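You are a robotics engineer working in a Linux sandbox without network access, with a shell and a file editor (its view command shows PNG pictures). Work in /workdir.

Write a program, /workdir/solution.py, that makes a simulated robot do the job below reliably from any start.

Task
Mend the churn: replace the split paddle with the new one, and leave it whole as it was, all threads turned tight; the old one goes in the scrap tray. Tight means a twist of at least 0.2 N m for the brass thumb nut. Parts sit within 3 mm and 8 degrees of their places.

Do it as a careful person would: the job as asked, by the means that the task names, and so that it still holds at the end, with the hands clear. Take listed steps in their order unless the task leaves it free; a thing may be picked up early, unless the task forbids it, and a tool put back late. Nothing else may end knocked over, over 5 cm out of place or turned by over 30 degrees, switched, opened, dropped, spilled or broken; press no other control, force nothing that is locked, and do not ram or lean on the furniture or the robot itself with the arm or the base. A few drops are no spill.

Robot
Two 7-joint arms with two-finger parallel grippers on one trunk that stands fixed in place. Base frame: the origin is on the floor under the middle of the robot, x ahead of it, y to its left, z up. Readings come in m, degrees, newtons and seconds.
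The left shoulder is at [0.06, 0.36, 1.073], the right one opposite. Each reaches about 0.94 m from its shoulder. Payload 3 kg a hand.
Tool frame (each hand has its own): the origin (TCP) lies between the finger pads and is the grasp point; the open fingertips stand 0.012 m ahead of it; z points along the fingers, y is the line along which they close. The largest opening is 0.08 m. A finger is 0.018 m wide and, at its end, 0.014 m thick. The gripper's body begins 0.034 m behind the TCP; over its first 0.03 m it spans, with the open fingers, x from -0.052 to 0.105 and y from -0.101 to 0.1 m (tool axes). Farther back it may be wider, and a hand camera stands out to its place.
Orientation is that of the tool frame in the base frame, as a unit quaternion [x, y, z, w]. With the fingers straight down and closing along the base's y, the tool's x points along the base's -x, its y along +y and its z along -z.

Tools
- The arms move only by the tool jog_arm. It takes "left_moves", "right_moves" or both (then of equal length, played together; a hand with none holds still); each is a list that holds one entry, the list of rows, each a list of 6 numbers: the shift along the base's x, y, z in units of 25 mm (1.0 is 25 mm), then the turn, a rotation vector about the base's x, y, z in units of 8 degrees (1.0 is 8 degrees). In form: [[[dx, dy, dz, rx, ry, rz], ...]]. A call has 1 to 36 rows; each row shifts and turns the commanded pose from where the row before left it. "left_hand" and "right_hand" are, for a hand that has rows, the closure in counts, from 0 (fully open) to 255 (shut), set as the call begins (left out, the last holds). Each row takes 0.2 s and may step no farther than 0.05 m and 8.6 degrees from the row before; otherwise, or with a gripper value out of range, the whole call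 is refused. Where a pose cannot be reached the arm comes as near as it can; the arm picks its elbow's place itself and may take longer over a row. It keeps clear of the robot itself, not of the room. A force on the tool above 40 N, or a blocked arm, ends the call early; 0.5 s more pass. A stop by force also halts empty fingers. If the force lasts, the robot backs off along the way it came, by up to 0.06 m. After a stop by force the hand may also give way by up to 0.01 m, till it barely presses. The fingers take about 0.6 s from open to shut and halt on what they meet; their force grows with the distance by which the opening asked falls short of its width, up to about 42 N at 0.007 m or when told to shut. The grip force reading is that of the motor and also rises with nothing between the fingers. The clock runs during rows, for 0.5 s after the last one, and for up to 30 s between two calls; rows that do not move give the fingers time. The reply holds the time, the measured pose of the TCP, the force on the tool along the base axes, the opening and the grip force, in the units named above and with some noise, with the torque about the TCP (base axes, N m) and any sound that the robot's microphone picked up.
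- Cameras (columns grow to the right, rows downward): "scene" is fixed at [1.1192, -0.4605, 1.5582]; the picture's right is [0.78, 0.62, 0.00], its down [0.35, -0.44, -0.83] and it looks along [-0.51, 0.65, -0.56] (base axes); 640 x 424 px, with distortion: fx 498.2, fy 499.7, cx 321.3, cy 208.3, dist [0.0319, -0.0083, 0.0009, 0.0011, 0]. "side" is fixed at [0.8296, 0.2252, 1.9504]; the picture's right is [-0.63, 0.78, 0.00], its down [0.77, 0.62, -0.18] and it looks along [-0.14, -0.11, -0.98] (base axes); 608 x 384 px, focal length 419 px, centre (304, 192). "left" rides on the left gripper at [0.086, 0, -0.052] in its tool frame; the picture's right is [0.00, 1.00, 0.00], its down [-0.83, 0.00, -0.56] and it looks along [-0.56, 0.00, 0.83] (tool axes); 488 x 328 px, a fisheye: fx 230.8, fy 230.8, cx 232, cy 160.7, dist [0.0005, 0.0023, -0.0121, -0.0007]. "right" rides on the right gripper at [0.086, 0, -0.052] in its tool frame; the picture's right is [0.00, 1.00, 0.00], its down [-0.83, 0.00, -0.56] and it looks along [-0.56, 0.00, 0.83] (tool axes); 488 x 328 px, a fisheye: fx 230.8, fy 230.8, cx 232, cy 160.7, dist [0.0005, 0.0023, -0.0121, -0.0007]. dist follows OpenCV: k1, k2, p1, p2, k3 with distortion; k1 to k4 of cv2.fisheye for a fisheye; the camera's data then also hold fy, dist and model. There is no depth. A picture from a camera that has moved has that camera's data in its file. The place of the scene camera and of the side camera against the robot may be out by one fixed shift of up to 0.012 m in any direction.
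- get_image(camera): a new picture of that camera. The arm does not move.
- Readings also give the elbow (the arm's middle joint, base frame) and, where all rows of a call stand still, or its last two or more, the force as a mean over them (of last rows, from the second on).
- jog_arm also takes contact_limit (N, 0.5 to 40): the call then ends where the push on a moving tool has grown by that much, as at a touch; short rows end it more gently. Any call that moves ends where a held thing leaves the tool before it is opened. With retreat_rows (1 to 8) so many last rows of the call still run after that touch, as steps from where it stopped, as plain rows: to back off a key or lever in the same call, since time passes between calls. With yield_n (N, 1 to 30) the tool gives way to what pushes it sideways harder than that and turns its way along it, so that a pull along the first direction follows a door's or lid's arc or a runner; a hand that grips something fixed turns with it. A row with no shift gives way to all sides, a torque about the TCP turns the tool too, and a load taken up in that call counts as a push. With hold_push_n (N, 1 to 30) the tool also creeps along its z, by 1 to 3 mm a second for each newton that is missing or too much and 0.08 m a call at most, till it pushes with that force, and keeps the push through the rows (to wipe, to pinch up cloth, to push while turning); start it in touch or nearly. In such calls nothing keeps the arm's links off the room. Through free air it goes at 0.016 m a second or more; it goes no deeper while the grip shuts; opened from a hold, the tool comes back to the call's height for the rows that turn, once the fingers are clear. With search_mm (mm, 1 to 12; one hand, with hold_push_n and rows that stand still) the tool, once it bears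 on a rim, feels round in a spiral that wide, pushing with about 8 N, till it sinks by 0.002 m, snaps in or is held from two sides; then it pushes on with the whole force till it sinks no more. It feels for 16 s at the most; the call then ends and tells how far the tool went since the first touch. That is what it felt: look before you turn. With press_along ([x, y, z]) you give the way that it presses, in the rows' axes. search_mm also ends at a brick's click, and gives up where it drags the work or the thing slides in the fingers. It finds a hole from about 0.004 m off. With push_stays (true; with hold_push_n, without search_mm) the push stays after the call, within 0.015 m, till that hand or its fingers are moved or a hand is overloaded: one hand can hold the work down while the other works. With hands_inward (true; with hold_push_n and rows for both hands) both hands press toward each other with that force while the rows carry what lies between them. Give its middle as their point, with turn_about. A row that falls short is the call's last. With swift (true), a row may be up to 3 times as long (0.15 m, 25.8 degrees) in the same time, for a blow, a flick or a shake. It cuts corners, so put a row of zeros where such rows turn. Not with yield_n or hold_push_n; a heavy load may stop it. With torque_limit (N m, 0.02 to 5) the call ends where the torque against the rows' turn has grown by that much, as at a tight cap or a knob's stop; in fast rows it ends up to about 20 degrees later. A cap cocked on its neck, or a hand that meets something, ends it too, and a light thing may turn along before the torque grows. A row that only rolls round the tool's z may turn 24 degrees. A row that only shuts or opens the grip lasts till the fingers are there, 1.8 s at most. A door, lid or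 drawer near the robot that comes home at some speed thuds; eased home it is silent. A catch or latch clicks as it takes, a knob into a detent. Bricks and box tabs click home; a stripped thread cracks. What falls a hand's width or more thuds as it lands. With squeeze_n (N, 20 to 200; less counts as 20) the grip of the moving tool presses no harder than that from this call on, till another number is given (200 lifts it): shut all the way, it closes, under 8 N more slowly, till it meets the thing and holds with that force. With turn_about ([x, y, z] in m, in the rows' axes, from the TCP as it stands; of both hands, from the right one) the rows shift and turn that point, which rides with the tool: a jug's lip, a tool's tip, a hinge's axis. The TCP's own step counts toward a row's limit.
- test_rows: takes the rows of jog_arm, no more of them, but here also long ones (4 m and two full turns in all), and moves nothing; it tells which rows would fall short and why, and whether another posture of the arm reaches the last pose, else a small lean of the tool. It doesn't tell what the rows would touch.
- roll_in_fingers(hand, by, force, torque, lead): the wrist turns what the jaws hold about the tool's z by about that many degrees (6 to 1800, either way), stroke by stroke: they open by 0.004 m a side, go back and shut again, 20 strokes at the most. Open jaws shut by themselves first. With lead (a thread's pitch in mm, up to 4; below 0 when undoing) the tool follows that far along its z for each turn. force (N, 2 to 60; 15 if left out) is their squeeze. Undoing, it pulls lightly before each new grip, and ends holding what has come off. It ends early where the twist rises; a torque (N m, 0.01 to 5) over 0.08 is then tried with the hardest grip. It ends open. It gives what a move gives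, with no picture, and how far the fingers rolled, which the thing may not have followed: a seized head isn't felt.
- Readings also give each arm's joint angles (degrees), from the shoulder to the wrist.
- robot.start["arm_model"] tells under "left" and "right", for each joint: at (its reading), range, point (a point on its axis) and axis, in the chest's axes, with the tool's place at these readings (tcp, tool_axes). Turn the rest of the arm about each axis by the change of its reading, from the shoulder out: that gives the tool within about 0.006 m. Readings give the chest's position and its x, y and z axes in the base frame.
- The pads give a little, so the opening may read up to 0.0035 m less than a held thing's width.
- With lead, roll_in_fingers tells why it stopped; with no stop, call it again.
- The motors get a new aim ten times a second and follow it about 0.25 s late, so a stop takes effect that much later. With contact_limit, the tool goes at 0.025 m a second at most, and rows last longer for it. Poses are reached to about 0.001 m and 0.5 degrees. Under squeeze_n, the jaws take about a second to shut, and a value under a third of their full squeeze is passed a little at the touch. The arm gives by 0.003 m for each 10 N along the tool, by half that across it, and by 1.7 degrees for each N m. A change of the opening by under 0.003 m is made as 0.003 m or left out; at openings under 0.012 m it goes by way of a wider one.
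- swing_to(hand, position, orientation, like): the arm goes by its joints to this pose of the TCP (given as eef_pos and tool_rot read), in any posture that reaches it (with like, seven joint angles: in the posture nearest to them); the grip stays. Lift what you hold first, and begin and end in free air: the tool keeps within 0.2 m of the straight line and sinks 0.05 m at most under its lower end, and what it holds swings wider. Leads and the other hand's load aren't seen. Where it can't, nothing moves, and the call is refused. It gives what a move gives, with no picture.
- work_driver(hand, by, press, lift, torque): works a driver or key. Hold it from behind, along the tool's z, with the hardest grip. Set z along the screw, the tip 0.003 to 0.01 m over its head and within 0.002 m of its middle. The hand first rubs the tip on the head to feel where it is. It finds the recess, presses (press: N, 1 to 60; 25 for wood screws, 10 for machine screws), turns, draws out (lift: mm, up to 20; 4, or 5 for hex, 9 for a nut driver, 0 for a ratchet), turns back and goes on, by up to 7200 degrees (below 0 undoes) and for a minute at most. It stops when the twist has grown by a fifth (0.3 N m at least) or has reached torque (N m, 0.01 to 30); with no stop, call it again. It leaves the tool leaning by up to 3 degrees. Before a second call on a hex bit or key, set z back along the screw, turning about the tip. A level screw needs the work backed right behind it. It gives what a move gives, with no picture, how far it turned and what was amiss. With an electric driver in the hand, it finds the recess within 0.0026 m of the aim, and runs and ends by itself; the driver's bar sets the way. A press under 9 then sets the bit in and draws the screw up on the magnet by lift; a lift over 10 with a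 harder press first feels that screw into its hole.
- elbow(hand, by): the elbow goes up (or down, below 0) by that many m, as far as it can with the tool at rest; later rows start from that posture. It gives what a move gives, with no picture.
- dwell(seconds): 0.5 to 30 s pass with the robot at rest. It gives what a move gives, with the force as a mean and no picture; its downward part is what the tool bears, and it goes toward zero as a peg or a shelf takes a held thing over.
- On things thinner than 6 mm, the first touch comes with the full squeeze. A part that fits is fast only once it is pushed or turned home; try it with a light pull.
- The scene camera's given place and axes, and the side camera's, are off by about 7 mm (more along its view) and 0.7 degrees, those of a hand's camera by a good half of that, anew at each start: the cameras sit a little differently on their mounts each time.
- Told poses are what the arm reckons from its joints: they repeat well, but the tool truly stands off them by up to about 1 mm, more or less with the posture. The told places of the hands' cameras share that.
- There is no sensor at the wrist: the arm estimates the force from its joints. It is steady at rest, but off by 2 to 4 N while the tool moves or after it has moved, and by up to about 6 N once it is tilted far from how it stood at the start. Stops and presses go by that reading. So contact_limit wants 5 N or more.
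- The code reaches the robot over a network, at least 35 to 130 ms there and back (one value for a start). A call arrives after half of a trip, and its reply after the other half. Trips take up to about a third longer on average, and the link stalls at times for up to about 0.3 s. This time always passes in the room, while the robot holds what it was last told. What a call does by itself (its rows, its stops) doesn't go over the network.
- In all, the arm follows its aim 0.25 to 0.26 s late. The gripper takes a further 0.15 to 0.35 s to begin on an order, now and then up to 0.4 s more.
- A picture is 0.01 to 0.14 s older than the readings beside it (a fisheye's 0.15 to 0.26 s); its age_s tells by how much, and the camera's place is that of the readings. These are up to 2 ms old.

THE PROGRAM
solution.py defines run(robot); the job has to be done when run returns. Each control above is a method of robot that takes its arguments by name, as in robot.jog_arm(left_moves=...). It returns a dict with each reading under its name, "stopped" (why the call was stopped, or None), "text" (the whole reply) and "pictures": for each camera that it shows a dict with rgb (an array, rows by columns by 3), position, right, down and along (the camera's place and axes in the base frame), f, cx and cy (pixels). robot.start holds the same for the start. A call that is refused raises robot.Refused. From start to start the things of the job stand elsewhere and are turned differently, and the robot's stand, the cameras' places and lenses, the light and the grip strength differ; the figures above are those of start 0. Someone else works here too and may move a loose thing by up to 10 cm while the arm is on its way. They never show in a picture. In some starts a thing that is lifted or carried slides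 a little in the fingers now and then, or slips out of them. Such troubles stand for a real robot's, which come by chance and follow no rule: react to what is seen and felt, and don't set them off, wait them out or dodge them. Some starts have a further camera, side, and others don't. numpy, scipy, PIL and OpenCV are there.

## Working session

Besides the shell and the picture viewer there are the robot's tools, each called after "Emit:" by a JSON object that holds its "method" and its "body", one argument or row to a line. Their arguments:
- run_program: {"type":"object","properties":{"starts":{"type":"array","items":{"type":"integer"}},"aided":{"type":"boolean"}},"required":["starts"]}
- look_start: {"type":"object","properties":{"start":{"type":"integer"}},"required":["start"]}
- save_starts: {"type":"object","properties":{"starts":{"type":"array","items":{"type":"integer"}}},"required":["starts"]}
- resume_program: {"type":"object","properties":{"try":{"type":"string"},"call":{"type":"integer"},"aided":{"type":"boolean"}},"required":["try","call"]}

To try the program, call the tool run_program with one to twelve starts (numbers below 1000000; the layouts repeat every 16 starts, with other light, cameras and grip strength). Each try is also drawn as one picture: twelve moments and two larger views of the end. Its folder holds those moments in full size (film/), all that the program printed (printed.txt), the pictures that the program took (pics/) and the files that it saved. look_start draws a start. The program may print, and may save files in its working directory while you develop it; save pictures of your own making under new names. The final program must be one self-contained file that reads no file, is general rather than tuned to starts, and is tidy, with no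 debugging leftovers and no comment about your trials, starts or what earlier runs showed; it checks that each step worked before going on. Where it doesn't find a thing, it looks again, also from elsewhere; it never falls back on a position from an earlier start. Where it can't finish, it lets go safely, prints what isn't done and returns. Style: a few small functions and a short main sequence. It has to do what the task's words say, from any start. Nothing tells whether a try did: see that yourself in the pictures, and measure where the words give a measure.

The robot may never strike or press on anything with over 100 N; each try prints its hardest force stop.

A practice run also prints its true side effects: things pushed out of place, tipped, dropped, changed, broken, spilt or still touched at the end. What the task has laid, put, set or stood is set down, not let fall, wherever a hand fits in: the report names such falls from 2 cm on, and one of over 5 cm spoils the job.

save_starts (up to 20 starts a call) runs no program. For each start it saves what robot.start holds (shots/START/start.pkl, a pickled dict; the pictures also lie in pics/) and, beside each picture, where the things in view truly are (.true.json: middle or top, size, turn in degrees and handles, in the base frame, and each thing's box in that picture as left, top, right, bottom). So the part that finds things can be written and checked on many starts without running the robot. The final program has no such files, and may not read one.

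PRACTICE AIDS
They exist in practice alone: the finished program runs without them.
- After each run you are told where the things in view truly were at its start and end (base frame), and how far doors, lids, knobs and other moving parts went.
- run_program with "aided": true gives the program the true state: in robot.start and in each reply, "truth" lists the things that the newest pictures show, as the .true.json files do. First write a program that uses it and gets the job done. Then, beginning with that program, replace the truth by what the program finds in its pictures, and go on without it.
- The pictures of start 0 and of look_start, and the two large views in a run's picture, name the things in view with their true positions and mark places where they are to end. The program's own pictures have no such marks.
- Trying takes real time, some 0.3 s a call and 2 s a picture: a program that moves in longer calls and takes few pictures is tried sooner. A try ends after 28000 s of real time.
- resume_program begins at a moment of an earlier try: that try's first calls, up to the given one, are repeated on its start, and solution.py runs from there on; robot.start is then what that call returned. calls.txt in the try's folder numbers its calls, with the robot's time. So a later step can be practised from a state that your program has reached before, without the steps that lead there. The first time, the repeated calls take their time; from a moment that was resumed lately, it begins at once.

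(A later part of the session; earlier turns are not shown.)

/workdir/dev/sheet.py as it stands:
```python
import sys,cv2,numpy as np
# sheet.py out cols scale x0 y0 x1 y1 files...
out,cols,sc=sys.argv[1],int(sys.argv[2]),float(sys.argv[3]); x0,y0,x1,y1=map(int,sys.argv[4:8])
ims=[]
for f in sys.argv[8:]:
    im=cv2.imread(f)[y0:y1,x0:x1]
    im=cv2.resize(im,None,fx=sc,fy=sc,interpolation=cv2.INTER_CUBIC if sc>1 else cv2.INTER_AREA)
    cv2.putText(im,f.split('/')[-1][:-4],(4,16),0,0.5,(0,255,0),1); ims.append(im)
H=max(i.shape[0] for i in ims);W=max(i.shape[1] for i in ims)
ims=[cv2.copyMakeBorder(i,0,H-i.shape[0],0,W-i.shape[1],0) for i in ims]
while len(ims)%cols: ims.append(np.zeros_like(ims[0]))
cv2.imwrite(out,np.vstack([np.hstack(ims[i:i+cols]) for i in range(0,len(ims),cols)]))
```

Emit:
{"method": "run_program", "body": {
  "starts": [0,9,17,19,24,28],
  "aided": true
}}

```text
start 0: the program ran to its end; ended at 11 s after 3 calls; force stops 0; side effects: none; picture: runs/009_start0/film.png
truly, at the start (base frame, m): new paddle middle [0.77, -0.102, 0.882], turned -137.0 degrees; brass thumb nut middle [0.73, 0.05, 1.017], turned -90.0 degrees; split paddle middle [0.73, 0.05, 0.986], turned -90.0 degrees; scrap tray top [0.826, 0.339, 0.864], turned -118.0 degrees
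truly, at the end (base frame, m): new paddle middle [0.77, -0.102, 0.882], turned -137.0 degrees; brass thumb nut middle [0.73, 0.05, 1.017], turned -90.0 degrees; split paddle middle [0.73, 0.05, 0.986], turned -90.0 degrees; scrap tray top [0.826, 0.339, 0.864], turned -118.0 degrees; scrap tray middle [0.826, 0.339, 0.871], turned -118.0 degrees; keeper tray middle [0.835, 0.27, 0.723], slid to 0.0001 (shut 0.0, open 0.27); ripening tomato tray middle [0.835, -0.17, 0.723], slid to 0.0 (shut 0.0, open 0.27)
truly, parts that move: keeper tray slides from 0 (shut) to 270 (open) mm: 0.1 at the start, 0.1 to 0.1 on the way, 0.1 at the end; ripening tomato tray slides from 0 (shut) to 270 (open) mm: 0 at the start, 0 to 0 on the way, 0 at the end
===== survey
#1 t3.7 r10 R jog_ n12 d[-138.8, -269.3, -18.9, 0.1, -0.0, 0.0] {} -> [419.9, -420.0, 1250.0, 0.0, 0.0, 0.0] F[0.3, -1.7, 0.8] T[0.15, 0.03, -0.08] w0.08 q7 -2.4 
      find churn: [731.5, 49.9, 860.0, -0.9, 0.0, 0.0] support 0.65 cpu 0.5
      find_near churn: [731.0, 50.2, 860.5, -0.9, 0.0, 0.0] support 0.66 cpu 0.1
      find_near churn: [732.1, 49.3, 859.4, 90.0, 0.0, 0.0] support 0.52 cpu 0.1
      find_near churn: [732.9, 48.9, 858.7, -90.4, 0.0, 0.0] support 0.54 cpu 0.1
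      find scrap tray: [829.5, 340.8, 859.9, 61.9, 0.0, 0.0] support 0.87 cpu 0.7
      find new paddle: [771.6, -102.0, 860.0, 43.3, 0.0, 0.0] support 0.81 cpu 0.9
   places {'churn': [731.0, 50.2, 860.5, -0.9, 0.0, 0.0], 'scrap tray': [829.5, 340.8, 859.9, 61.9, 0.0, 0.0], 'split paddle': [731.0, 50.2, 964.5, -0.9, 0.0, 0.0], 'new paddle': [771.6, -102.0, 860.0, 43.3, 0.0, 0.0], 'thumb nut': [731.0, 50.2, 1008.5, -0.9, 0.0, 0.0]} mount [0.1, -0.9, -6.0, 0.0, 0.0, 0.0]
===== measure_churn
#2 t10.9 r31 L jog_ n16 d[291.8, -230.2, -213.7, 0.0, 0.1, 0.1] {'left_hand': 108} -> [730.5, 50.2, 1064.9, -0.1, 0.0, -0.0] F[-0.2, 0.8, 1.6] T[-0.07, -0.01, 0.04] w0.046 q7 28.8 
['stopped', 'text', 'taken', 'truth', 'pictures'] taken
#3 t10.9 r34 L get_ n0 d[0.0, 0.0, 0.0, 0.0, 0.0, 0.0] {'camera': 'left'} -> [730.5, 50.2, 1064.9, -0.1, 0.0, -0.0] F[-0.2, 0.8, 1.6] T[-0.07, -0.01, 0.04] w0.046 q7 28.8 
      | taken
Traceback (most recent call last):
  File "solution.py", line 978, in run
    try: _run(_Spy(robot))
         ~~~~^^^^^^^^^^^^^
  File "solution.py", line 915, in run
    left[0](job)
    ~~~~~~~^^^^^
  File "solution.py", line 969, in g
    print('=====',f.__name__); f(job)
                               ~^^^^^
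  File "solution.py", line 814, in measure_churn
    churn, _ = find_near(arm.look(), whole, churn, ())
                         ~~~~~~~~^^
  File "solution.py", line 471, in look
    picture = self.robot.get_image(camera=self.side)["pictures"][self.side]
              ~~~~~~~~~~~~~~~~~~~~^^^^^^^^^^^^^^^^^^
  File "solution.py", line 955, in call
    if _TR: print('      truth',{n:(t.get('centre') or t.get('top'),t['yaw'],t.get('tilt')) for n,t in _TR.items()})
                                                                    ~^^^^^^^
KeyError: 'yaw'

start 9: the program ran to its end; ended at 11 s after 3 calls; force stops 0; side effects: none; picture: runs/009_start9/film.png
truly, at the start (base frame, m): new paddle middle [0.851, -0.03, 0.882], turned -10.0 degrees; brass thumb nut middle [0.68, 0.05, 1.017], turned -90.0 degrees; split paddle middle [0.68, 0.05, 0.986], turned -90.0 degrees; scrap tray top [0.746, 0.23, 0.864], turned -96.0 degrees; scrap tray middle [0.746, 0.23, 0.871], turned -96.0 degrees
truly, at the end (base frame, m): new paddle middle [0.851, -0.03, 0.882], turned -10.0 degrees; brass thumb nut middle [0.68, 0.05, 1.017], turned -90.0 degrees; split paddle middle [0.68, 0.05, 0.986], turned -90.0 degrees; scrap tray top [0.746, 0.23, 0.864], turned -96.0 degrees; scrap tray middle [0.746, 0.23, 0.871], turned -96.0 degrees; ripening tomato tray middle [0.785, -0.17, 0.723], slid to 0.0 (shut 0.0, open 0.27); keeper tray middle [0.785, 0.27, 0.723], slid to 0.0001 (shut 0.0, open 0.27)
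truly, parts that move: ripening tomato tray slides from 0 (shut) to 270 (open) mm: 0 at the start, 0 to 0 on the way, 0 at the end; keeper tray slides from 0 (shut) to 270 (open) mm: 0.1 at the start, 0.1 to 0.1 on the way, 0.1 at the end
===== survey
#1 t3.6 r10 R jog_ n12 d[-51.7, -308.2, -37.6, 0.0, -0.1, 0.0] {} -> [420.6, -419.6, 1249.8, 0.0, 0.1, 0.1] F[-0.9, -0.1, -0.8] T[-0.17, -0.24, 0.01] w0.08 q7 -1.4 
      find churn: [681.2, 47.2, 860.0, 0.2, 0.0, 0.0] support 0.68 cpu 0.7
      find_near churn: [680.9, 47.6, 860.7, 0.2, 0.0, 0.0] support 0.69 cpu 0.1
      find_near churn: [681.8, 46.3, 858.9, 90.2, 0.0, 0.0] support 0.52 cpu 0.1
      find_near churn: [681.7, 46.6, 859.2, -89.5, 0.0, 0.0] support 0.53 cpu 0.1
      find scrap tray: [749.6, 225.8, 859.9, 83.9, 0.0, 0.0] support 0.56 cpu 0.8
      find new paddle: [854.8, -35.3, 860.0, 79.1, 0.0, 0.0] support 0.74 cpu 0.8
   places {'churn': [680.9, 47.6, 860.7, 0.2, 0.0, 0.0], 'scrap tray': [749.6, 225.8, 859.9, 83.9, 0.0, 0.0], 'split paddle': [680.9, 47.6, 964.7, 0.2, 0.0, 0.0], 'new paddle': [854.8, -35.3, 860.0, 79.1, 0.0, 0.0], 'thumb nut': [680.9, 47.6, 1008.7, 0.2, 0.0, 0.0]} mount [-2.7, -0.5, 1.9, 0.1, 0.0, 0.0]
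===== measure_churn
#2 t10.5 r31 L jog_ n12 d[67.7, -211.2, -209.6, 0.0, -0.0, 0.0] {'left_hand': 108} -> [680.5, 46.6, 1064.7, 0.0, 0.1, 0.0] F[0.2, -1.2, -0.4] T[0.2, -0.11, 0.01] w0.046 q7 29.1 
['stopped', 'text', 'taken', 'truth', 'pictures'] taken
#3 t10.5 r33 L get_ n0 d[0.0, 0.0, 0.0, 0.0, 0.0, 0.0] {'camera': 'left'} -> [680.5, 46.6, 1064.7, 0.0, 0.1, 0.0] F[0.2, -1.2, -0.4] T[0.2, -0.11, 0.01] w0.046 q7 29.1 
      | taken
Traceback (most recent call last):
  File "solution.py", line 978, in run
    try: _run(_Spy(robot))
         ~~~~^^^^^^^^^^^^^
  File "solution.py", line 915, in run
    left[0](job)
    ~~~~~~~^^^^^
  File "solution.py", line 969, in g
    print('=====',f.__name__); f(job)
                               ~^^^^^
  File "solution.py", line 814, in measure_churn
    churn, _ = find_near(arm.look(), whole, churn, ())
                         ~~~~~~~~^^
  File "solution.py", line 471, in look
    picture = self.robot.get_image(camera=self.side)["pictures"][self.side]
              ~~~~~~~~~~~~~~~~~~~~^^^^^^^^^^^^^^^^^^
  File "solution.py", line 955, in call
    if _TR: print('      truth',{n:(t.get('centre') or t.get('top'),t['yaw'],t.get('tilt')) for n,t in _TR.items()})
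                                                                    ~^^^^^^^
KeyError: 'yaw'

start 17: the program ran to its end; ended at 11 s after 3 calls; force stops 0; side effects: none; picture: runs/009_start17/film.png
truly, at the start (base frame, m): new paddle middle [0.755, 0.025, 0.882], turned -69.0 degrees; brass thumb nut middle [0.73, 0.15, 1.017], turned -90.0 degrees; split paddle middle [0.73, 0.15, 0.986], turned -90.0 degrees; scrap tray top [0.784, 0.35, 0.864], turned -79.0 degrees
truly, at the end (base frame, m): new paddle middle [0.755, 0.025, 0.882], turned -69.0 degrees; brass thumb nut middle [0.73, 0.15, 1.017], turned -90.0 degrees; split paddle middle [0.73, 0.15, 0.986], turned -90.0 degrees; scrap tray top [0.784, 0.35, 0.864], turned -79.0 degrees; scrap tray middle [0.784, 0.35, 0.871], turned -79.0 degrees; ripening tomato tray middle [0.835, -0.07, 0.723], slid to 0.0 (shut 0.0, open 0.27); keeper tray middle [0.835, 0.37, 0.723], slid to 0.0001 (shut 0.0, open 0.27)
truly, parts that move: ripening tomato tray slides from 0 (shut) to 270 (open) mm: 0 at the start, 0 to 0 on the way, 0 at the end; keeper tray slides from 0 (shut) to 270 (open) mm: 0.1 at the start, 0.1 to 0.1 on the way, 0.1 at the end
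===== survey
#1 t3.8 r12 R jog_ n13 d[-100.9, -299.8, 47.9, 0.0, -0.0, 0.0] {} -> [419.8, -420.6, 1250.0, 0.0, 0.0, 0.1] F[-1.0, -0.1, -0.8] T[0.08, 0.04, -0.05] w0.0801 q7 -1.2 
      find churn: [726.3, 147.6, 860.0, -0.8, 0.0, 0.0] support 0.75 cpu 0.6
      find_near churn: [726.4, 147.5, 859.8, -1.0, 0.0, 0.0] support 0.75 cpu 0.1
      find_near churn: [727.2, 147.3, 859.2, 88.7, 0.0, 0.0] support 0.65 cpu 0.1
      find_near churn: [726.3, 147.6, 860.1, -91.6, 0.0, 0.0] support 0.66 cpu 0.1
      find scrap tray: [782.2, 346.3, 859.9, 101.4, 0.0, 0.0] support 0.69 cpu 0.7
      find new paddle: [750.3, 22.3, 860.0, 21.4, 0.0, 0.0] support 0.79 cpu 0.7
   places {'churn': [726.4, 147.5, 859.8, -1.0, 0.0, 0.0], 'scrap tray': [782.2, 346.3, 859.9, 101.4, 0.0, 0.0], 'split paddle': [726.4, 147.5, 963.8, -1.0, 0.0, 0.0], 'new paddle': [750.3, 22.3, 860.0, 21.4, 0.0, 0.0], 'thumb nut': [726.4, 147.5, 1007.8, -1.0, 0.0, 0.0]} mount [3.1, 4.5, -1.9, -0.0, -0.0, 0.0]
===== measure_churn
#2 t10.8 r32 L jog_ n15 d[283.1, -161.0, -243.1, 0.0, 0.1, 0.1] {'left_hand': 108} -> [726.8, 148.1, 1064.2, -0.1, -0.1, 0.0] F[0.5, -0.6, 0.4] T[0.02, 0.15, 0.12] w0.0459 q7 20.0 
['stopped', 'text', 'taken', 'truth', 'pictures'] taken
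#3 t10.8 r35 L get_ n0 d[0.0, 0.0, 0.0, 0.0, 0.0, 0.0] {'camera': 'left'} -> [726.8, 148.1, 1064.2, -0.1, -0.1, 0.0] F[0.5, -0.6, 0.4] T[0.02, 0.15, 0.12] w0.0459 q7 20.0 
      | taken
Traceback (most recent call last):
  File "solution.py", line 978, in run
    try: _run(_Spy(robot))
         ~~~~^^^^^^^^^^^^^
  File "solution.py", line 915, in run
    left[0](job)
    ~~~~~~~^^^^^
  File "solution.py", line 969, in g
    print('=====',f.__name__); f(job)
                               ~^^^^^
  File "solution.py", line 814, in measure_churn
    churn, _ = find_near(arm.look(), whole, churn, ())
                         ~~~~~~~~^^
  File "solution.py", line 471, in look
    picture = self.robot.get_image(camera=self.side)["pictures"][self.side]
              ~~~~~~~~~~~~~~~~~~~~^^^^^^^^^^^^^^^^^^
  File "solution.py", line 955, in call
    if _TR: print('      truth',{n:(t.get('centre') or t.get('top'),t['yaw'],t.get('tilt')) for n,t in _TR.items()})
                                                                    ~^^^^^^^
KeyError: 'yaw'

start 19: the program ran to its end; ended at 11 s after 3 calls; force stops 0; side effects: none; picture: runs/009_start19/film.png
truly, at the start (base frame, m): new paddle middle [0.813, 0.051, 0.882], turned 109.0 degrees; brass thumb nut middle [0.68, 0.15, 1.017], turned -90.0 degrees; split paddle middle [0.68, 0.15, 0.986], turned -90.0 degrees; scrap tray top [0.761, 0.354, 0.864], turned -58.0 degrees; scrap tray middle [0.761, 0.354, 0.871], turned -58.0 degrees
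truly, at the end (base frame, m): new paddle middle [0.813, 0.051, 0.882], turned 109.0 degrees; brass thumb nut middle [0.68, 0.15, 1.017], turned -90.0 degrees; split paddle middle [0.68, 0.15, 0.986], turned -90.0 degrees; scrap tray top [0.761, 0.354, 0.864], turned -58.0 degrees; scrap tray middle [0.761, 0.354, 0.871], turned -58.0 degrees; ripening tomato tray middle [0.785, -0.07, 0.723], slid to 0.0 (shut 0.0, open 0.27); keeper tray middle [0.785, 0.37, 0.723], slid to 0.0001 (shut 0.0, open 0.27)
truly, parts that move: ripening tomato tray slides from 0 (shut) to 270 (open) mm: 0 at the start, 0 to 0 on the way, 0 at the end; keeper tray slides from 0 (shut) to 270 (open) mm: 0.1 at the start, 0.1 to 0.1 on the way, 0.1 at the end
===== survey
#1 t4.3 r11 R jog_ n15 d[-137.8, -370.8, -3.1, 0.0, -0.0, 0.0] {} -> [419.1, -420.0, 1249.7, 0.0, 0.0, 0.0] F[-0.5, 0.7, -0.2] T[-0.04, 0.1, 0.07] w0.08 q7 0.6 
      find churn: [680.4, 147.4, 860.0, -0.9, 0.0, 0.0] support 0.62 cpu 0.8
      find_near churn: [680.2, 147.6, 860.3, -0.5, 0.0, 0.0] support 0.62 cpu 0.1
      find_near churn: [681.1, 146.8, 859.2, 90.0, 0.0, 0.0] support 0.49 cpu 0.1
      find_near churn: [679.9, 148.0, 860.9, -90.3, 0.0, 0.0] support 0.54 cpu 0.1
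      find scrap tray: [759.7, 352.0, 860.0, 122.0, 0.0, 0.0] support 0.71 cpu 0.8
      find new paddle: [780.2, 50.4, 860.0, 48.3, 0.0, 0.0] support 0.55 cpu 0.9
   places {'churn': [680.2, 147.6, 860.3, -0.5, 0.0, 0.0], 'scrap tray': [759.7, 352.0, 860.0, 122.0, 0.0, 0.0], 'split paddle': [680.2, 147.6, 964.3, -0.5, 0.0, 0.0], 'new paddle': [780.2, 50.4, 860.0, 48.3, 0.0, 0.0], 'thumb nut': [680.2, 147.6, 1008.3, -0.5, 0.0, 0.0]} mount [-1.6, 3.1, -4.2, -0.2, -0.1, -0.0]
===== measure_churn
#2 t11.0 r30 L jog_ n11 d[120.4, -200.6, -161.7, -0.0, -0.0, 0.1] {'left_hand': 108} -> [679.8, 147.4, 1064.4, -0.1, 0.0, -0.0] F[0.0, -0.4, 2.1] T[0.11, 0.1, 0.08] w0.046 q7 20.6 
['stopped', 'text', 'taken', 'truth', 'pictures'] taken
#3 t11.0 r32 L get_ n0 d[0.0, 0.0, 0.0, 0.0, 0.0, 0.0] {'camera': 'left'} -> [679.8, 147.4, 1064.4, -0.1, 0.0, -0.0] F[0.0, -0.4, 2.1] T[0.11, 0.1, 0.08] w0.046 q7 20.6 
      | taken
Traceback (most recent call last):
  File "solution.py", line 978, in run
    try: _run(_Spy(robot))
         ~~~~^^^^^^^^^^^^^
  File "solution.py", line 915, in run
    left[0](job)
    ~~~~~~~^^^^^
  File "solution.py", line 969, in g
    print('=====',f.__name__); f(job)
                               ~^^^^^
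  File "solution.py", line 814, in measure_churn
    churn, _ = find_near(arm.look(), whole, churn, ())
                         ~~~~~~~~^^
  File "solution.py", line 471, in look
    picture = self.robot.get_image(camera=self.side)["pictures"][self.side]
              ~~~~~~~~~~~~~~~~~~~~^^^^^^^^^^^^^^^^^^
  File "solution.py", line 955, in call
    if _TR: print('      truth',{n:(t.get('centre') or t.get('top'),t['yaw'],t.get('tilt')) for n,t in _TR.items()})
                                                                    ~^^^^^^^
KeyError: 'yaw'

start 24: the program ran to its end; ended at 28 s after 11 calls; force stops 0; side effects: none; picture: runs/009_start24/film.png
truly, at the start (base frame, m): new paddle middle [0.775, 0.135, 0.882], turned -154.0 degrees; brass thumb nut middle [0.63, 0.2, 1.017], turned -90.0 degrees; split paddle middle [0.63, 0.2, 0.986], turned -90.0 degrees; scrap tray top [0.65, 0.384, 0.864], turned -80.0 degrees
truly, at the end (base frame, m): new paddle middle [0.775, 0.135, 0.882], turned -154.0 degrees; brass thumb nut middle [0.63, 0.2, 1.017], turned -90.0 degrees; split paddle middle [0.63, 0.2, 0.986], turned -90.0 degrees; scrap tray top [0.65, 0.384, 0.864], turned -80.0 degrees
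 860.0, 26.0, 0.0, 0.0] support 0.75 cpu 0.8
   places {'churn': [518.5, 701.9, 860.5, 80.6, 0.0, 0.0], 'scrap tray': [646.7, 379.7, 860.0, 99.9, 0.0, 0.0], 'split paddle': [518.5, 701.9, 964.5, 80.6, 0.0, 0.0], 'new paddle': [772.2, 134.6, 860.0, 26.0, 0.0, 0.0], 'thumb nut': [518.5, 701.9, 1008.5, 80.6, 0.0, 0.0]} mount [-2.7, 0.8, 2.6, -0.1, 0.0, -0.0]
===== measure_churn
#4 t16.5 r44 L jog_ n20 d[-1.5, 551.9, -155.5, 0.0, 0.0, 0.0] {'left_hand': 108} -> [517.9, 703.5, 1065.0, 0.0, 0.0, 0.0] F[0.8, 0.0, -0.5] T[-0.14, -0.14, 0.02] w0.0459 q7 -38.5 
#5 t16.5 r46 L get_ n0 d[0.0, 0.0, 0.0, 0.0, 0.0, 0.0] {'camera': 'left'} -> [517.9, 703.5, 1065.0, 0.0, 0.0, 0.0] F[0.8, 0.0, -0.5] T[-0.14, -0.14, 0.02] w0.0459 q7 -38.5 
      | taken
      truth {'new paddle': ([0.775, 0.135, 0.882], -154.0, 0), 'thumb nut': ([0.63, 0.2, 1.017], -90.0, 0), 'split paddle': ([0.63, 0.2, 0.986], -90.0, 0), 'scrap tray': ([0.65, 0.384, 0.871], -80.0, 0), 'leaflet': ([0.5, 0.851, 0.873], 180.0, 0)}
      find_near churn: [512.5, 695.1, 860.9, 84.2, 0.0, 0.0] support 0.10 cpu 0.1
#6 t19.0 r51 L jog_ n8 d[0.0, -0.0, 0.0, 0.0, 0.0, -170.0] {} -> [518.6, 702.7, 1065.5, -170.2, 0.2, 0.0] F[1.2, -1.3, 1.1] T[0.15, 0.01, 0.11] w0.0459 q7 -208.2 
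#7 t19.8 r53 L jog_ n1 d[0.0, 0.0, 0.0, 0.0, 0.0, 0.0] {} -> [518.6, 702.7, 1065.3, -169.9, 0.1, 0.0] F[0.9, -1.1, 1.0] T[0.13, -0.03, 0.09] w0.0459 q7 -207.8 
#8 t19.8 r54 L get_ n0 d[0.0, 0.0, 0.0, 0.0, 0.0, 0.0] {'camera': 'left'} -> [518.6, 702.7, 1065.3, -169.9, 0.1, 0.0] F[0.9, -1.1, 1.0] T[0.13, -0.03, 0.09] w0.0459 q7 -207.8 
      | taken
      truth {'new paddle': ([0.775, 0.135, 0.882], -154.0, 0), 'thumb nut': ([0.63, 0.2, 1.017], -90.0, 0), 'split paddle': ([0.63, 0.2, 0.986], -90.0, 0), 'scrap tray': ([0.65, 0.384, 0.871], -80.0, 0), 'leaflet': ([0.5, 0.851, 0.873], 180.0, 0)}
Stopped: the churn does not show clearly from close by. Not done: measure churn, undo nut, park nut, scrap old paddle, fit new paddle, seat nut, tighten nut
#9 t20.8 r56 L jog_ n1 d[0.0, 0.0, 0.0, 0.0, 0.0, 0.0] {'left_hand': 108} -> [518.6, 702.7, 1065.4, -169.9, 0.1, 0.0] F[0.9, -1.1, 1.1] T[0.14, -0.04, 0.09] w0.0459 q7 -207.8 
#10 t21.8 r58 L jog_ n2 d[0.0, 0.0, 20.0, 0.0, 0.0, 0.0] {} -> [518.6, 702.9, 1085.7, -169.9, 0.2, 0.0] F[0.5, -1.6, -2.1] T[0.0, -0.02, 0.11] w0.0459 q7 -207.5 
#11 t27.6 r70 L jog_ n26 d[-98.5, -281.9, 165.5, 0.0, 0.0, 170.0] {} -> [419.4, 420.5, 1251.0, -0.1, 0.1, -0.1] F[2.1, -0.3, 1.6] T[-0.12, 0.19, 0.13] w0.0459 q7 -18.1

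start 28: the program ran to its end; ended at 11 s after 3 calls; force stops 0; side effects: none; picture: runs/009_start28/film.png
truly, at the start (base frame, m): new paddle middle [0.65, 0.087, 0.882], turned 140.0 degrees; brass thumb nut middle [0.63, 0.2, 1.017], turned -90.0 degrees; split paddle middle [0.63, 0.2, 0.986], turned -90.0 degrees; scrap tray top [0.743, 0.461, 0.864], turned -67.0 degrees
truly, at the end (base frame, m): new paddle middle [0.65, 0.087, 0.882], turned 140.0 degrees; brass thumb nut middle [0.63, 0.2, 1.017], turned -90.0 degrees; split paddle middle [0.63, 0.2, 0.986], turned -90.0 degrees; scrap tray top [0.743, 0.461, 0.864], turned -67.0 degrees; scrap tray middle [0.743, 0.461, 0.871], turned -67.0 degrees; ripening tomato tray middle [0.735, -0.02, 0.723], slid to 0.0 (shut 0.0, open 0.27); keeper tray middle [0.735, 0.42, 0.723], slid to 0.0001 (shut 0.0, open 0.27)
truly, parts that move: ripening tomato tray slides from 0 (shut) to 270 (open) mm: 0 at the start, 0 to 0 on the way, 0 at the end; keeper tray slides from 0 (shut) to 270 (open) mm: 0.1 at the start, 0.1 to 0.1 on the way, 0.1 at the end
===== survey
#1 t4.0 r12 R jog_ n14 d[-62.5, -369.6, 28.7, 0.0, -0.0, 0.0] {} -> [419.6, -420.4, 1249.7, 0.0, 0.0, 0.0] F[-0.6, 1.3, 0.1] T[0.14, -0.22, -0.08] w0.0801 q7 1.9 
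      find churn: [629.4, 199.0, 860.0, -0.4, 0.0, 0.0] support 0.73 cpu 0.7
      find_near churn: [629.5, 198.9, 859.9, -0.3, 0.0, 0.0] support 0.74 cpu 0.1
      find_near churn: [630.4, 198.2, 859.0, 89.4, 0.0, 0.0] support 0.61 cpu 0.1
      find_near churn: [630.2, 198.3, 859.2, -90.4, 0.0, 0.0] support 0.65 cpu 0.1
      find scrap tray: [743.1, 460.8, 859.9, 113.0, 0.0, 0.0] support 0.78 cpu 0.8
      find new paddle: [649.7, 85.2, 860.0, 49.8, 0.0, 0.0] support 0.76 cpu 0.9
   places {'churn': [629.5, 198.9, 859.9, -0.3, 0.0, 0.0], 'scrap tray': [743.1, 460.8, 859.9, 113.0, 0.0, 0.0], 'split paddle': [629.5, 198.9, 963.9, -0.3, 0.0, 0.0], 'new paddle': [649.7, 85.2, 860.0, 49.8, 0.0, 0.0], 'thumb nut': [629.5, 198.9, 1007.9, -0.3, 0.0, 0.0]} mount [2.7, 1.7, -3.4, 0.3, 0.1, -0.0]
===== measure_churn
#2 t10.8 r31 L jog_ n12 d[176.1, -205.5, -171.8, 0.0, -0.0, -0.1] {'left_hand': 108} -> [630.3, 198.7, 1063.3, 0.1, -0.0, 0.1] F[1.8, -0.9, 0.5] T[0.19, 0.38, -0.05] w0.0459 q7 17.0 
['stopped', 'text', 'taken', 'truth', 'pictures'] taken
#3 t10.8 r34 L get_ n0 d[0.0, 0.0, 0.0, 0.0, 0.0, 0.0] {'camera': 'left'} -> [630.3, 198.7, 1063.3, 0.1, -0.0, 0.1] F[1.8, -0.9, 0.5] T[0.19, 0.38, -0.05] w0.0459 q7 17.0 
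      | taken
Traceback (most recent call last):
  File "solution.py", line 978, in run
    try: _run(_Spy(robot))
         ~~~~^^^^^^^^^^^^^
  File "solution.py", line 915, in run
    left[0](job)
    ~~~~~~~^^^^^
  File "solution.py", line 969, in g
    print('=====',f.__name__); f(job)
                               ~^^^^^
  File "solution.py", line 814, in measure_churn
    churn, _ = find_near(arm.look(), whole, churn, ())
                         ~~~~~~~~^^
  File "solution.py", line 471, in look
    picture = self.robot.get_image(camera=self.side)["pictures"][self.side]
              ~~~~~~~~~~~~~~~~~~~~^^^^^^^^^^^^^^^^^^
  File "solution.py", line 955, in call
    if _TR: print('      truth',{n:(t.get('centre') or t.get('top'),t['yaw'],t.get('tilt')) for n,t in _TR.items()})
                                                                    ~^^^^^^^
KeyError: 'yaw'
```

```bash
cd /workdir; head -12 runs/009_start24/printed.txt | cut -c1-220; python3 dev/sheet.py view/a.png 2 1.7 0 0 488 328 runs/009_start24/pics/000_left.png $(ls runs/009_start24/pics/*left.png | sed -n 2p) runs/009_start19/pics/000_left.png $(ls runs/009_start19/pics/*left.png | sed -n 2p)
```

```text
===== survey
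#1 t4.2 r12 R jog_ n15 d[-188.9, -356.1, 29.9, 0.0, -0.0, 0.0] {} -> [420.3, -420.2, 1250.1, 0.0, 0.0, 0.0] F[-1.2, -0.4, -0.5] T[0.18, -0.15, 0.04] w0.0799 q7 -1.5 
      find churn: [431.0, 466.1, 860.0, 1.0, 0.0, 0.0] support 0.28 cpu 0.7
#2 t8.0 r22 L jog_ n12 d[159.4, -229.0, -32.8, 0.0, -0.0, 0.0] {'left_hand': 0} -> [520.5, 150.4, 1220.0, 0.0, 0.0, 0.0] F[1.6, -3.2, -0.6] T[0.27, 0.06, -0.01] w0.0799 q7 22.5 
['stopped', 'text', 'taken', 'truth', 'pictures'] taken
#3 t8.0 r25 L get_ n0 d[0.0, 0.0, 0.0, 0.0, 0.0, 0.0] {'camera': 'left'} -> [520.5, 150.4, 1220.0, 0.0, 0.0, 0.0] F[1.6, -3.2, -0.6] T[0.27, 0.06, -0.01] w0.0799 q7 22.5 
      | taken
      truth {'new paddle': ([0.775, 0.135, 0.882], -154.0, 0), 'thumb nut': ([0.63, 0.2, 1.017], -90.0, 0), 'split paddle': ([0.63, 0.2, 0.986], -90.0, 0), 'scrap tray': ([0.65, 0.384, 0.871], -80.0, 0)}
      find churn: [518.9, 703.1, 860.0, 79.4, 0.0, 0.0] support 0.53 cpu 0.6
      find_near churn: [518.5, 701.9, 860.5, 80.6, 0.0, 0.0] support 0.52 cpu 0.0
      find_near churn: [521.0, 704.4, 859.6, -97.9, 0.0, 0.0] support 0.39 cpu 0.1
      find_near churn: [520.6, 703.3, 860.6, -12.8, 0.0, 0.0] support 0.26 cpu 0.1
```

View /workdir/view/a.png

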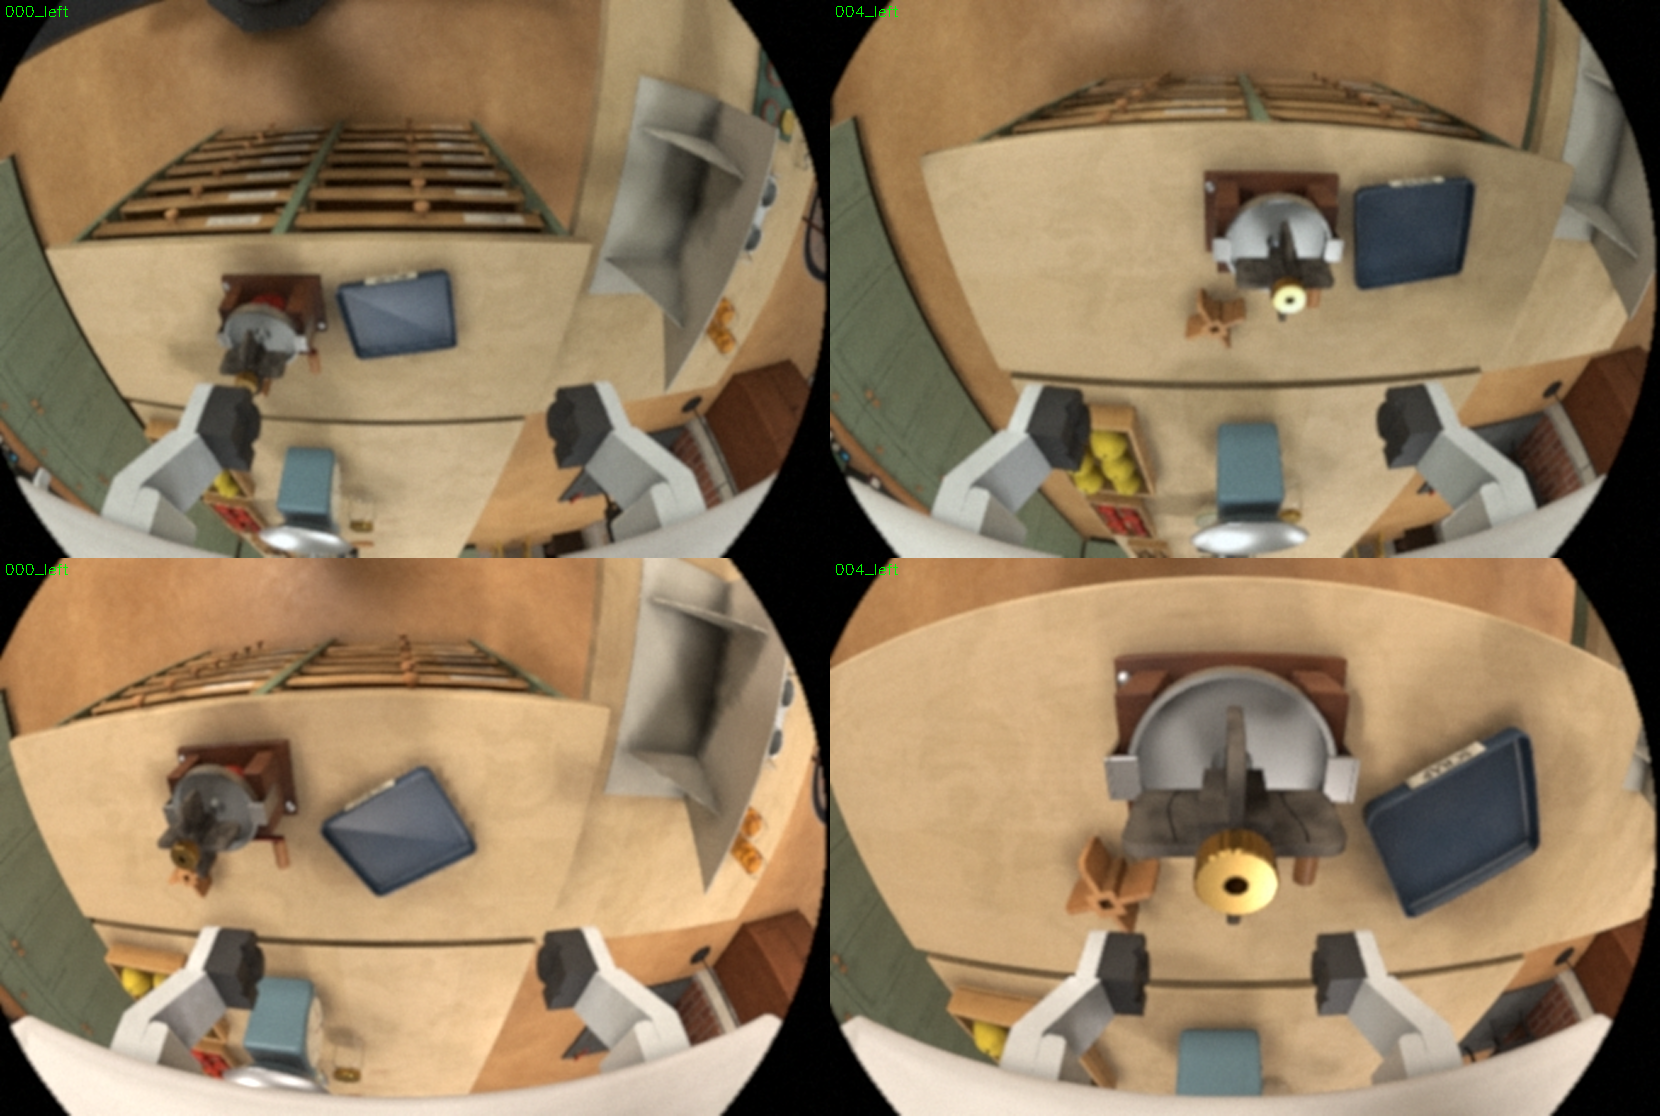

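Emit:
{"method": "save_starts", "body": {
  "starts": [16,17,18,19,20,21,22,23,24,25,26,27,28,29,30,31,32,33,34,35]
}}

```text
shots/16: start.pkl, pics/000_scene.true.json, pics/000_right.true.json, pics/000_left.true.json, pics/000_side.true.json
shots/17: start.pkl, pics/000_scene.true.json, pics/000_right.true.json, pics/000_left.true.json, pics/000_side.true.json
shots/18: start.pkl, pics/000_scene.true.json, pics/000_right.true.json, pics/000_left.true.json, pics/000_side.true.json
shots/19: start.pkl, pics/000_scene.true.json, pics/000_right.true.json, pics/000_left.true.json, pics/000_side.true.json
shots/20: start.pkl, pics/000_scene.true.json, pics/000_right.true.json, pics/000_left.true.json, pics/000_side.true.json
shots/21: start.pkl, pics/000_scene.true.json, pics/000_right.true.json, pics/000_left.true.json, pics/000_side.true.json
shots/22: start.pkl, pics/000_scene.true.json, pics/000_right.true.json, pics/000_left.true.json, pics/000_side.true.json
shots/23: start.pkl, pics/000_scene.true.json, pics/000_right.true.json, pics/000_left.true.json, pics/000_side.true.json
shots/24: start.pkl, pics/000_scene.true.json, pics/000_right.true.json, pics/000_left.true.json, pics/000_side.true.json
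shots/25: start.pkl, pics/000_scene.true.json, pics/000_right.true.json, pics/000_left.true.json, pics/000_side.true.json
shots/26: start.pkl, pics/000_scene.true.json, pics/000_right.true.json, pics/000_left.true.json, pics/000_side.true.json
shots/27: start.pkl, pics/000_scene.true.json, pics/000_right.true.json, pics/000_left.true.json, pics/000_side.true.json
shots/28: start.pkl, pics/000_scene.true.json, pics/000_right.true.json, pics/000_left.true.json, pics/000_side.true.json
shots/29: start.pkl, pics/000_scene.true.json, pics/000_right.true.json, pics/000_left.true.json, pics/000_side.true.json
shots/30: start.pkl, pics/000_scene.true.json, pics/000_right.true.json, pics/000_left.true.json, pics/000_side.true.json
shots/31: start.pkl, pics/000_scene.true.json, pics/000_right.true.json, pics/000_left.true.json, pics/000_side.true.json
shots/32: start.pkl, pics/000_scene.true.json, pics/000_right.true.json, pics/000_left.true.json, pics/000_side.true.json
shots/33: start.pkl, pics/000_scene.true.json, pics/000_right.true.json, pics/000_left.true.json, pics/000_side.true.json
shots/34: start.pkl, pics/000_scene.true.json, pics/000_right.true.json, pics/000_left.true.json, pics/000_side.true.json
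shots/35: start.pkl, pics/000_scene.true.json, pics/000_right.true.json, pics/000_left.true.json, pics/000_side.true.json
```

Emit:
{"method": "save_starts", "body": {
  "starts": [36,37,38,39,40,41,42,43,44,45,46,47,48,49,50,51,52,53,54,55]
}}

```text
shots/36: start.pkl, pics/000_scene.true.json, pics/000_right.true.json, pics/000_left.true.json, pics/000_side.true.json
shots/37: start.pkl, pics/000_scene.true.json, pics/000_right.true.json, pics/000_left.true.json, pics/000_side.true.json
shots/38: start.pkl, pics/000_scene.true.json, pics/000_right.true.json, pics/000_left.true.json, pics/000_side.true.json
shots/39: start.pkl, pics/000_scene.true.json, pics/000_right.true.json, pics/000_left.true.json, pics/000_side.true.json
shots/40: start.pkl, pics/000_scene.true.json, pics/000_right.true.json, pics/000_left.true.json, pics/000_side.true.json
shots/41: start.pkl, pics/000_scene.true.json, pics/000_right.true.json, pics/000_left.true.json, pics/000_side.true.json
shots/42: start.pkl, pics/000_scene.true.json, pics/000_right.true.json, pics/000_left.true.json, pics/000_side.true.json
shots/43: start.pkl, pics/000_scene.true.json, pics/000_right.true.json, pics/000_left.true.json, pics/000_side.true.json
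shots/44: start.pkl, pics/000_scene.true.json, pics/000_right.true.json, pics/000_left.true.json, pics/000_side.true.json
shots/45: start.pkl, pics/000_scene.true.json, pics/000_right.true.json, pics/000_left.true.json, pics/000_side.true.json
shots/46: start.pkl, pics/000_scene.true.json, pics/000_right.true.json, pics/000_left.true.json, pics/000_side.true.json
shots/47: start.pkl, pics/000_scene.true.json, pics/000_right.true.json, pics/000_left.true.json, pics/000_side.true.json
shots/48: start.pkl, pics/000_scene.true.json, pics/000_right.true.json, pics/000_left.true.json, pics/000_side.true.json
shots/49: start.pkl, pics/000_scene.true.json, pics/000_right.true.json, pics/000_left.true.json, pics/000_side.true.json
shots/50: start.pkl, pics/000_scene.true.json, pics/000_right.true.json, pics/000_left.true.json, pics/000_side.true.json
shots/51: start.pkl, pics/000_scene.true.json, pics/000_right.true.json, pics/000_left.true.json, pics/000_side.true.json
shots/52: start.pkl, pics/000_scene.true.json, pics/000_right.true.json, pics/000_left.true.json, pics/000_side.true.json
shots/53: start.pkl, pics/000_scene.true.json, pics/000_right.true.json, pics/000_left.true.json, pics/000_side.true.json
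shots/54: start.pkl, pics/000_scene.true.json, pics/000_right.true.json, pics/000_left.true.json, pics/000_side.true.json
shots/55: start.pkl, pics/000_scene.true.json, pics/000_right.true.json, pics/000_left.true.json, pics/000_side.true.json
```

Emit:
{"method": "save_starts", "body": {
  "starts": [56,57,58,59,60,61,62,63,64,65,66,67,68,69,70,71,72,73,74,75]
}}

```text
shots/56: start.pkl, pics/000_scene.true.json, pics/000_right.true.json, pics/000_left.true.json, pics/000_side.true.json
shots/57: start.pkl, pics/000_scene.true.json, pics/000_right.true.json, pics/000_left.true.json, pics/000_side.true.json
shots/58: start.pkl, pics/000_scene.true.json, pics/000_right.true.json, pics/000_left.true.json, pics/000_side.true.json
shots/59: start.pkl, pics/000_scene.true.json, pics/000_right.true.json, pics/000_left.true.json, pics/000_side.true.json
shots/60: start.pkl, pics/000_scene.true.json, pics/000_right.true.json, pics/000_left.true.json, pics/000_side.true.json
shots/61: start.pkl, pics/000_scene.true.json, pics/000_right.true.json, pics/000_left.true.json, pics/000_side.true.json
shots/62: start.pkl, pics/000_scene.true.json, pics/000_right.true.json, pics/000_left.true.json, pics/000_side.true.json
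shots/63: start.pkl, pics/000_scene.true.json, pics/000_right.true.json, pics/000_left.true.json, pics/000_side.true.json
shots/64: start.pkl, pics/000_scene.true.json, pics/000_right.true.json, pics/000_left.true.json, pics/000_side.true.json
shots/65: start.pkl, pics/000_scene.true.json, pics/000_right.true.json, pics/000_left.true.json, pics/000_side.true.json
shots/66: start.pkl, pics/000_scene.true.json, pics/000_right.true.json, pics/000_left.true.json, pics/000_side.true.json
shots/67: start.pkl, pics/000_scene.true.json, pics/000_right.true.json, pics/000_left.true.json, pics/000_side.true.json
shots/68: start.pkl, pics/000_scene.true.json, pics/000_right.true.json, pics/000_left.true.json, pics/000_side.true.json
shots/69: start.pkl, pics/000_scene.true.json, pics/000_right.true.json, pics/000_left.true.json, pics/000_side.true.json
shots/70: start.pkl, pics/000_scene.true.json, pics/000_right.true.json, pics/000_left.true.json, pics/000_side.true.json
shots/71: start.pkl, pics/000_scene.true.json, pics/000_right.true.json, pics/000_left.true.json, pics/000_side.true.json
shots/72: start.pkl, pics/000_scene.true.json, pics/000_right.true.json, pics/000_left.true.json, pics/000_side.true.json
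shots/73: start.pkl, pics/000_scene.true.json, pics/000_right.true.json, pics/000_left.true.json, pics/000_side.true.json
shots/74: start.pkl, pics/000_scene.true.json, pics/000_right.true.json, pics/000_left.true.json, pics/000_side.true.json
shots/75: start.pkl, pics/000_scene.true.json, pics/000_right.true.json, pics/000_left.true.json, pics/000_side.true.json
```

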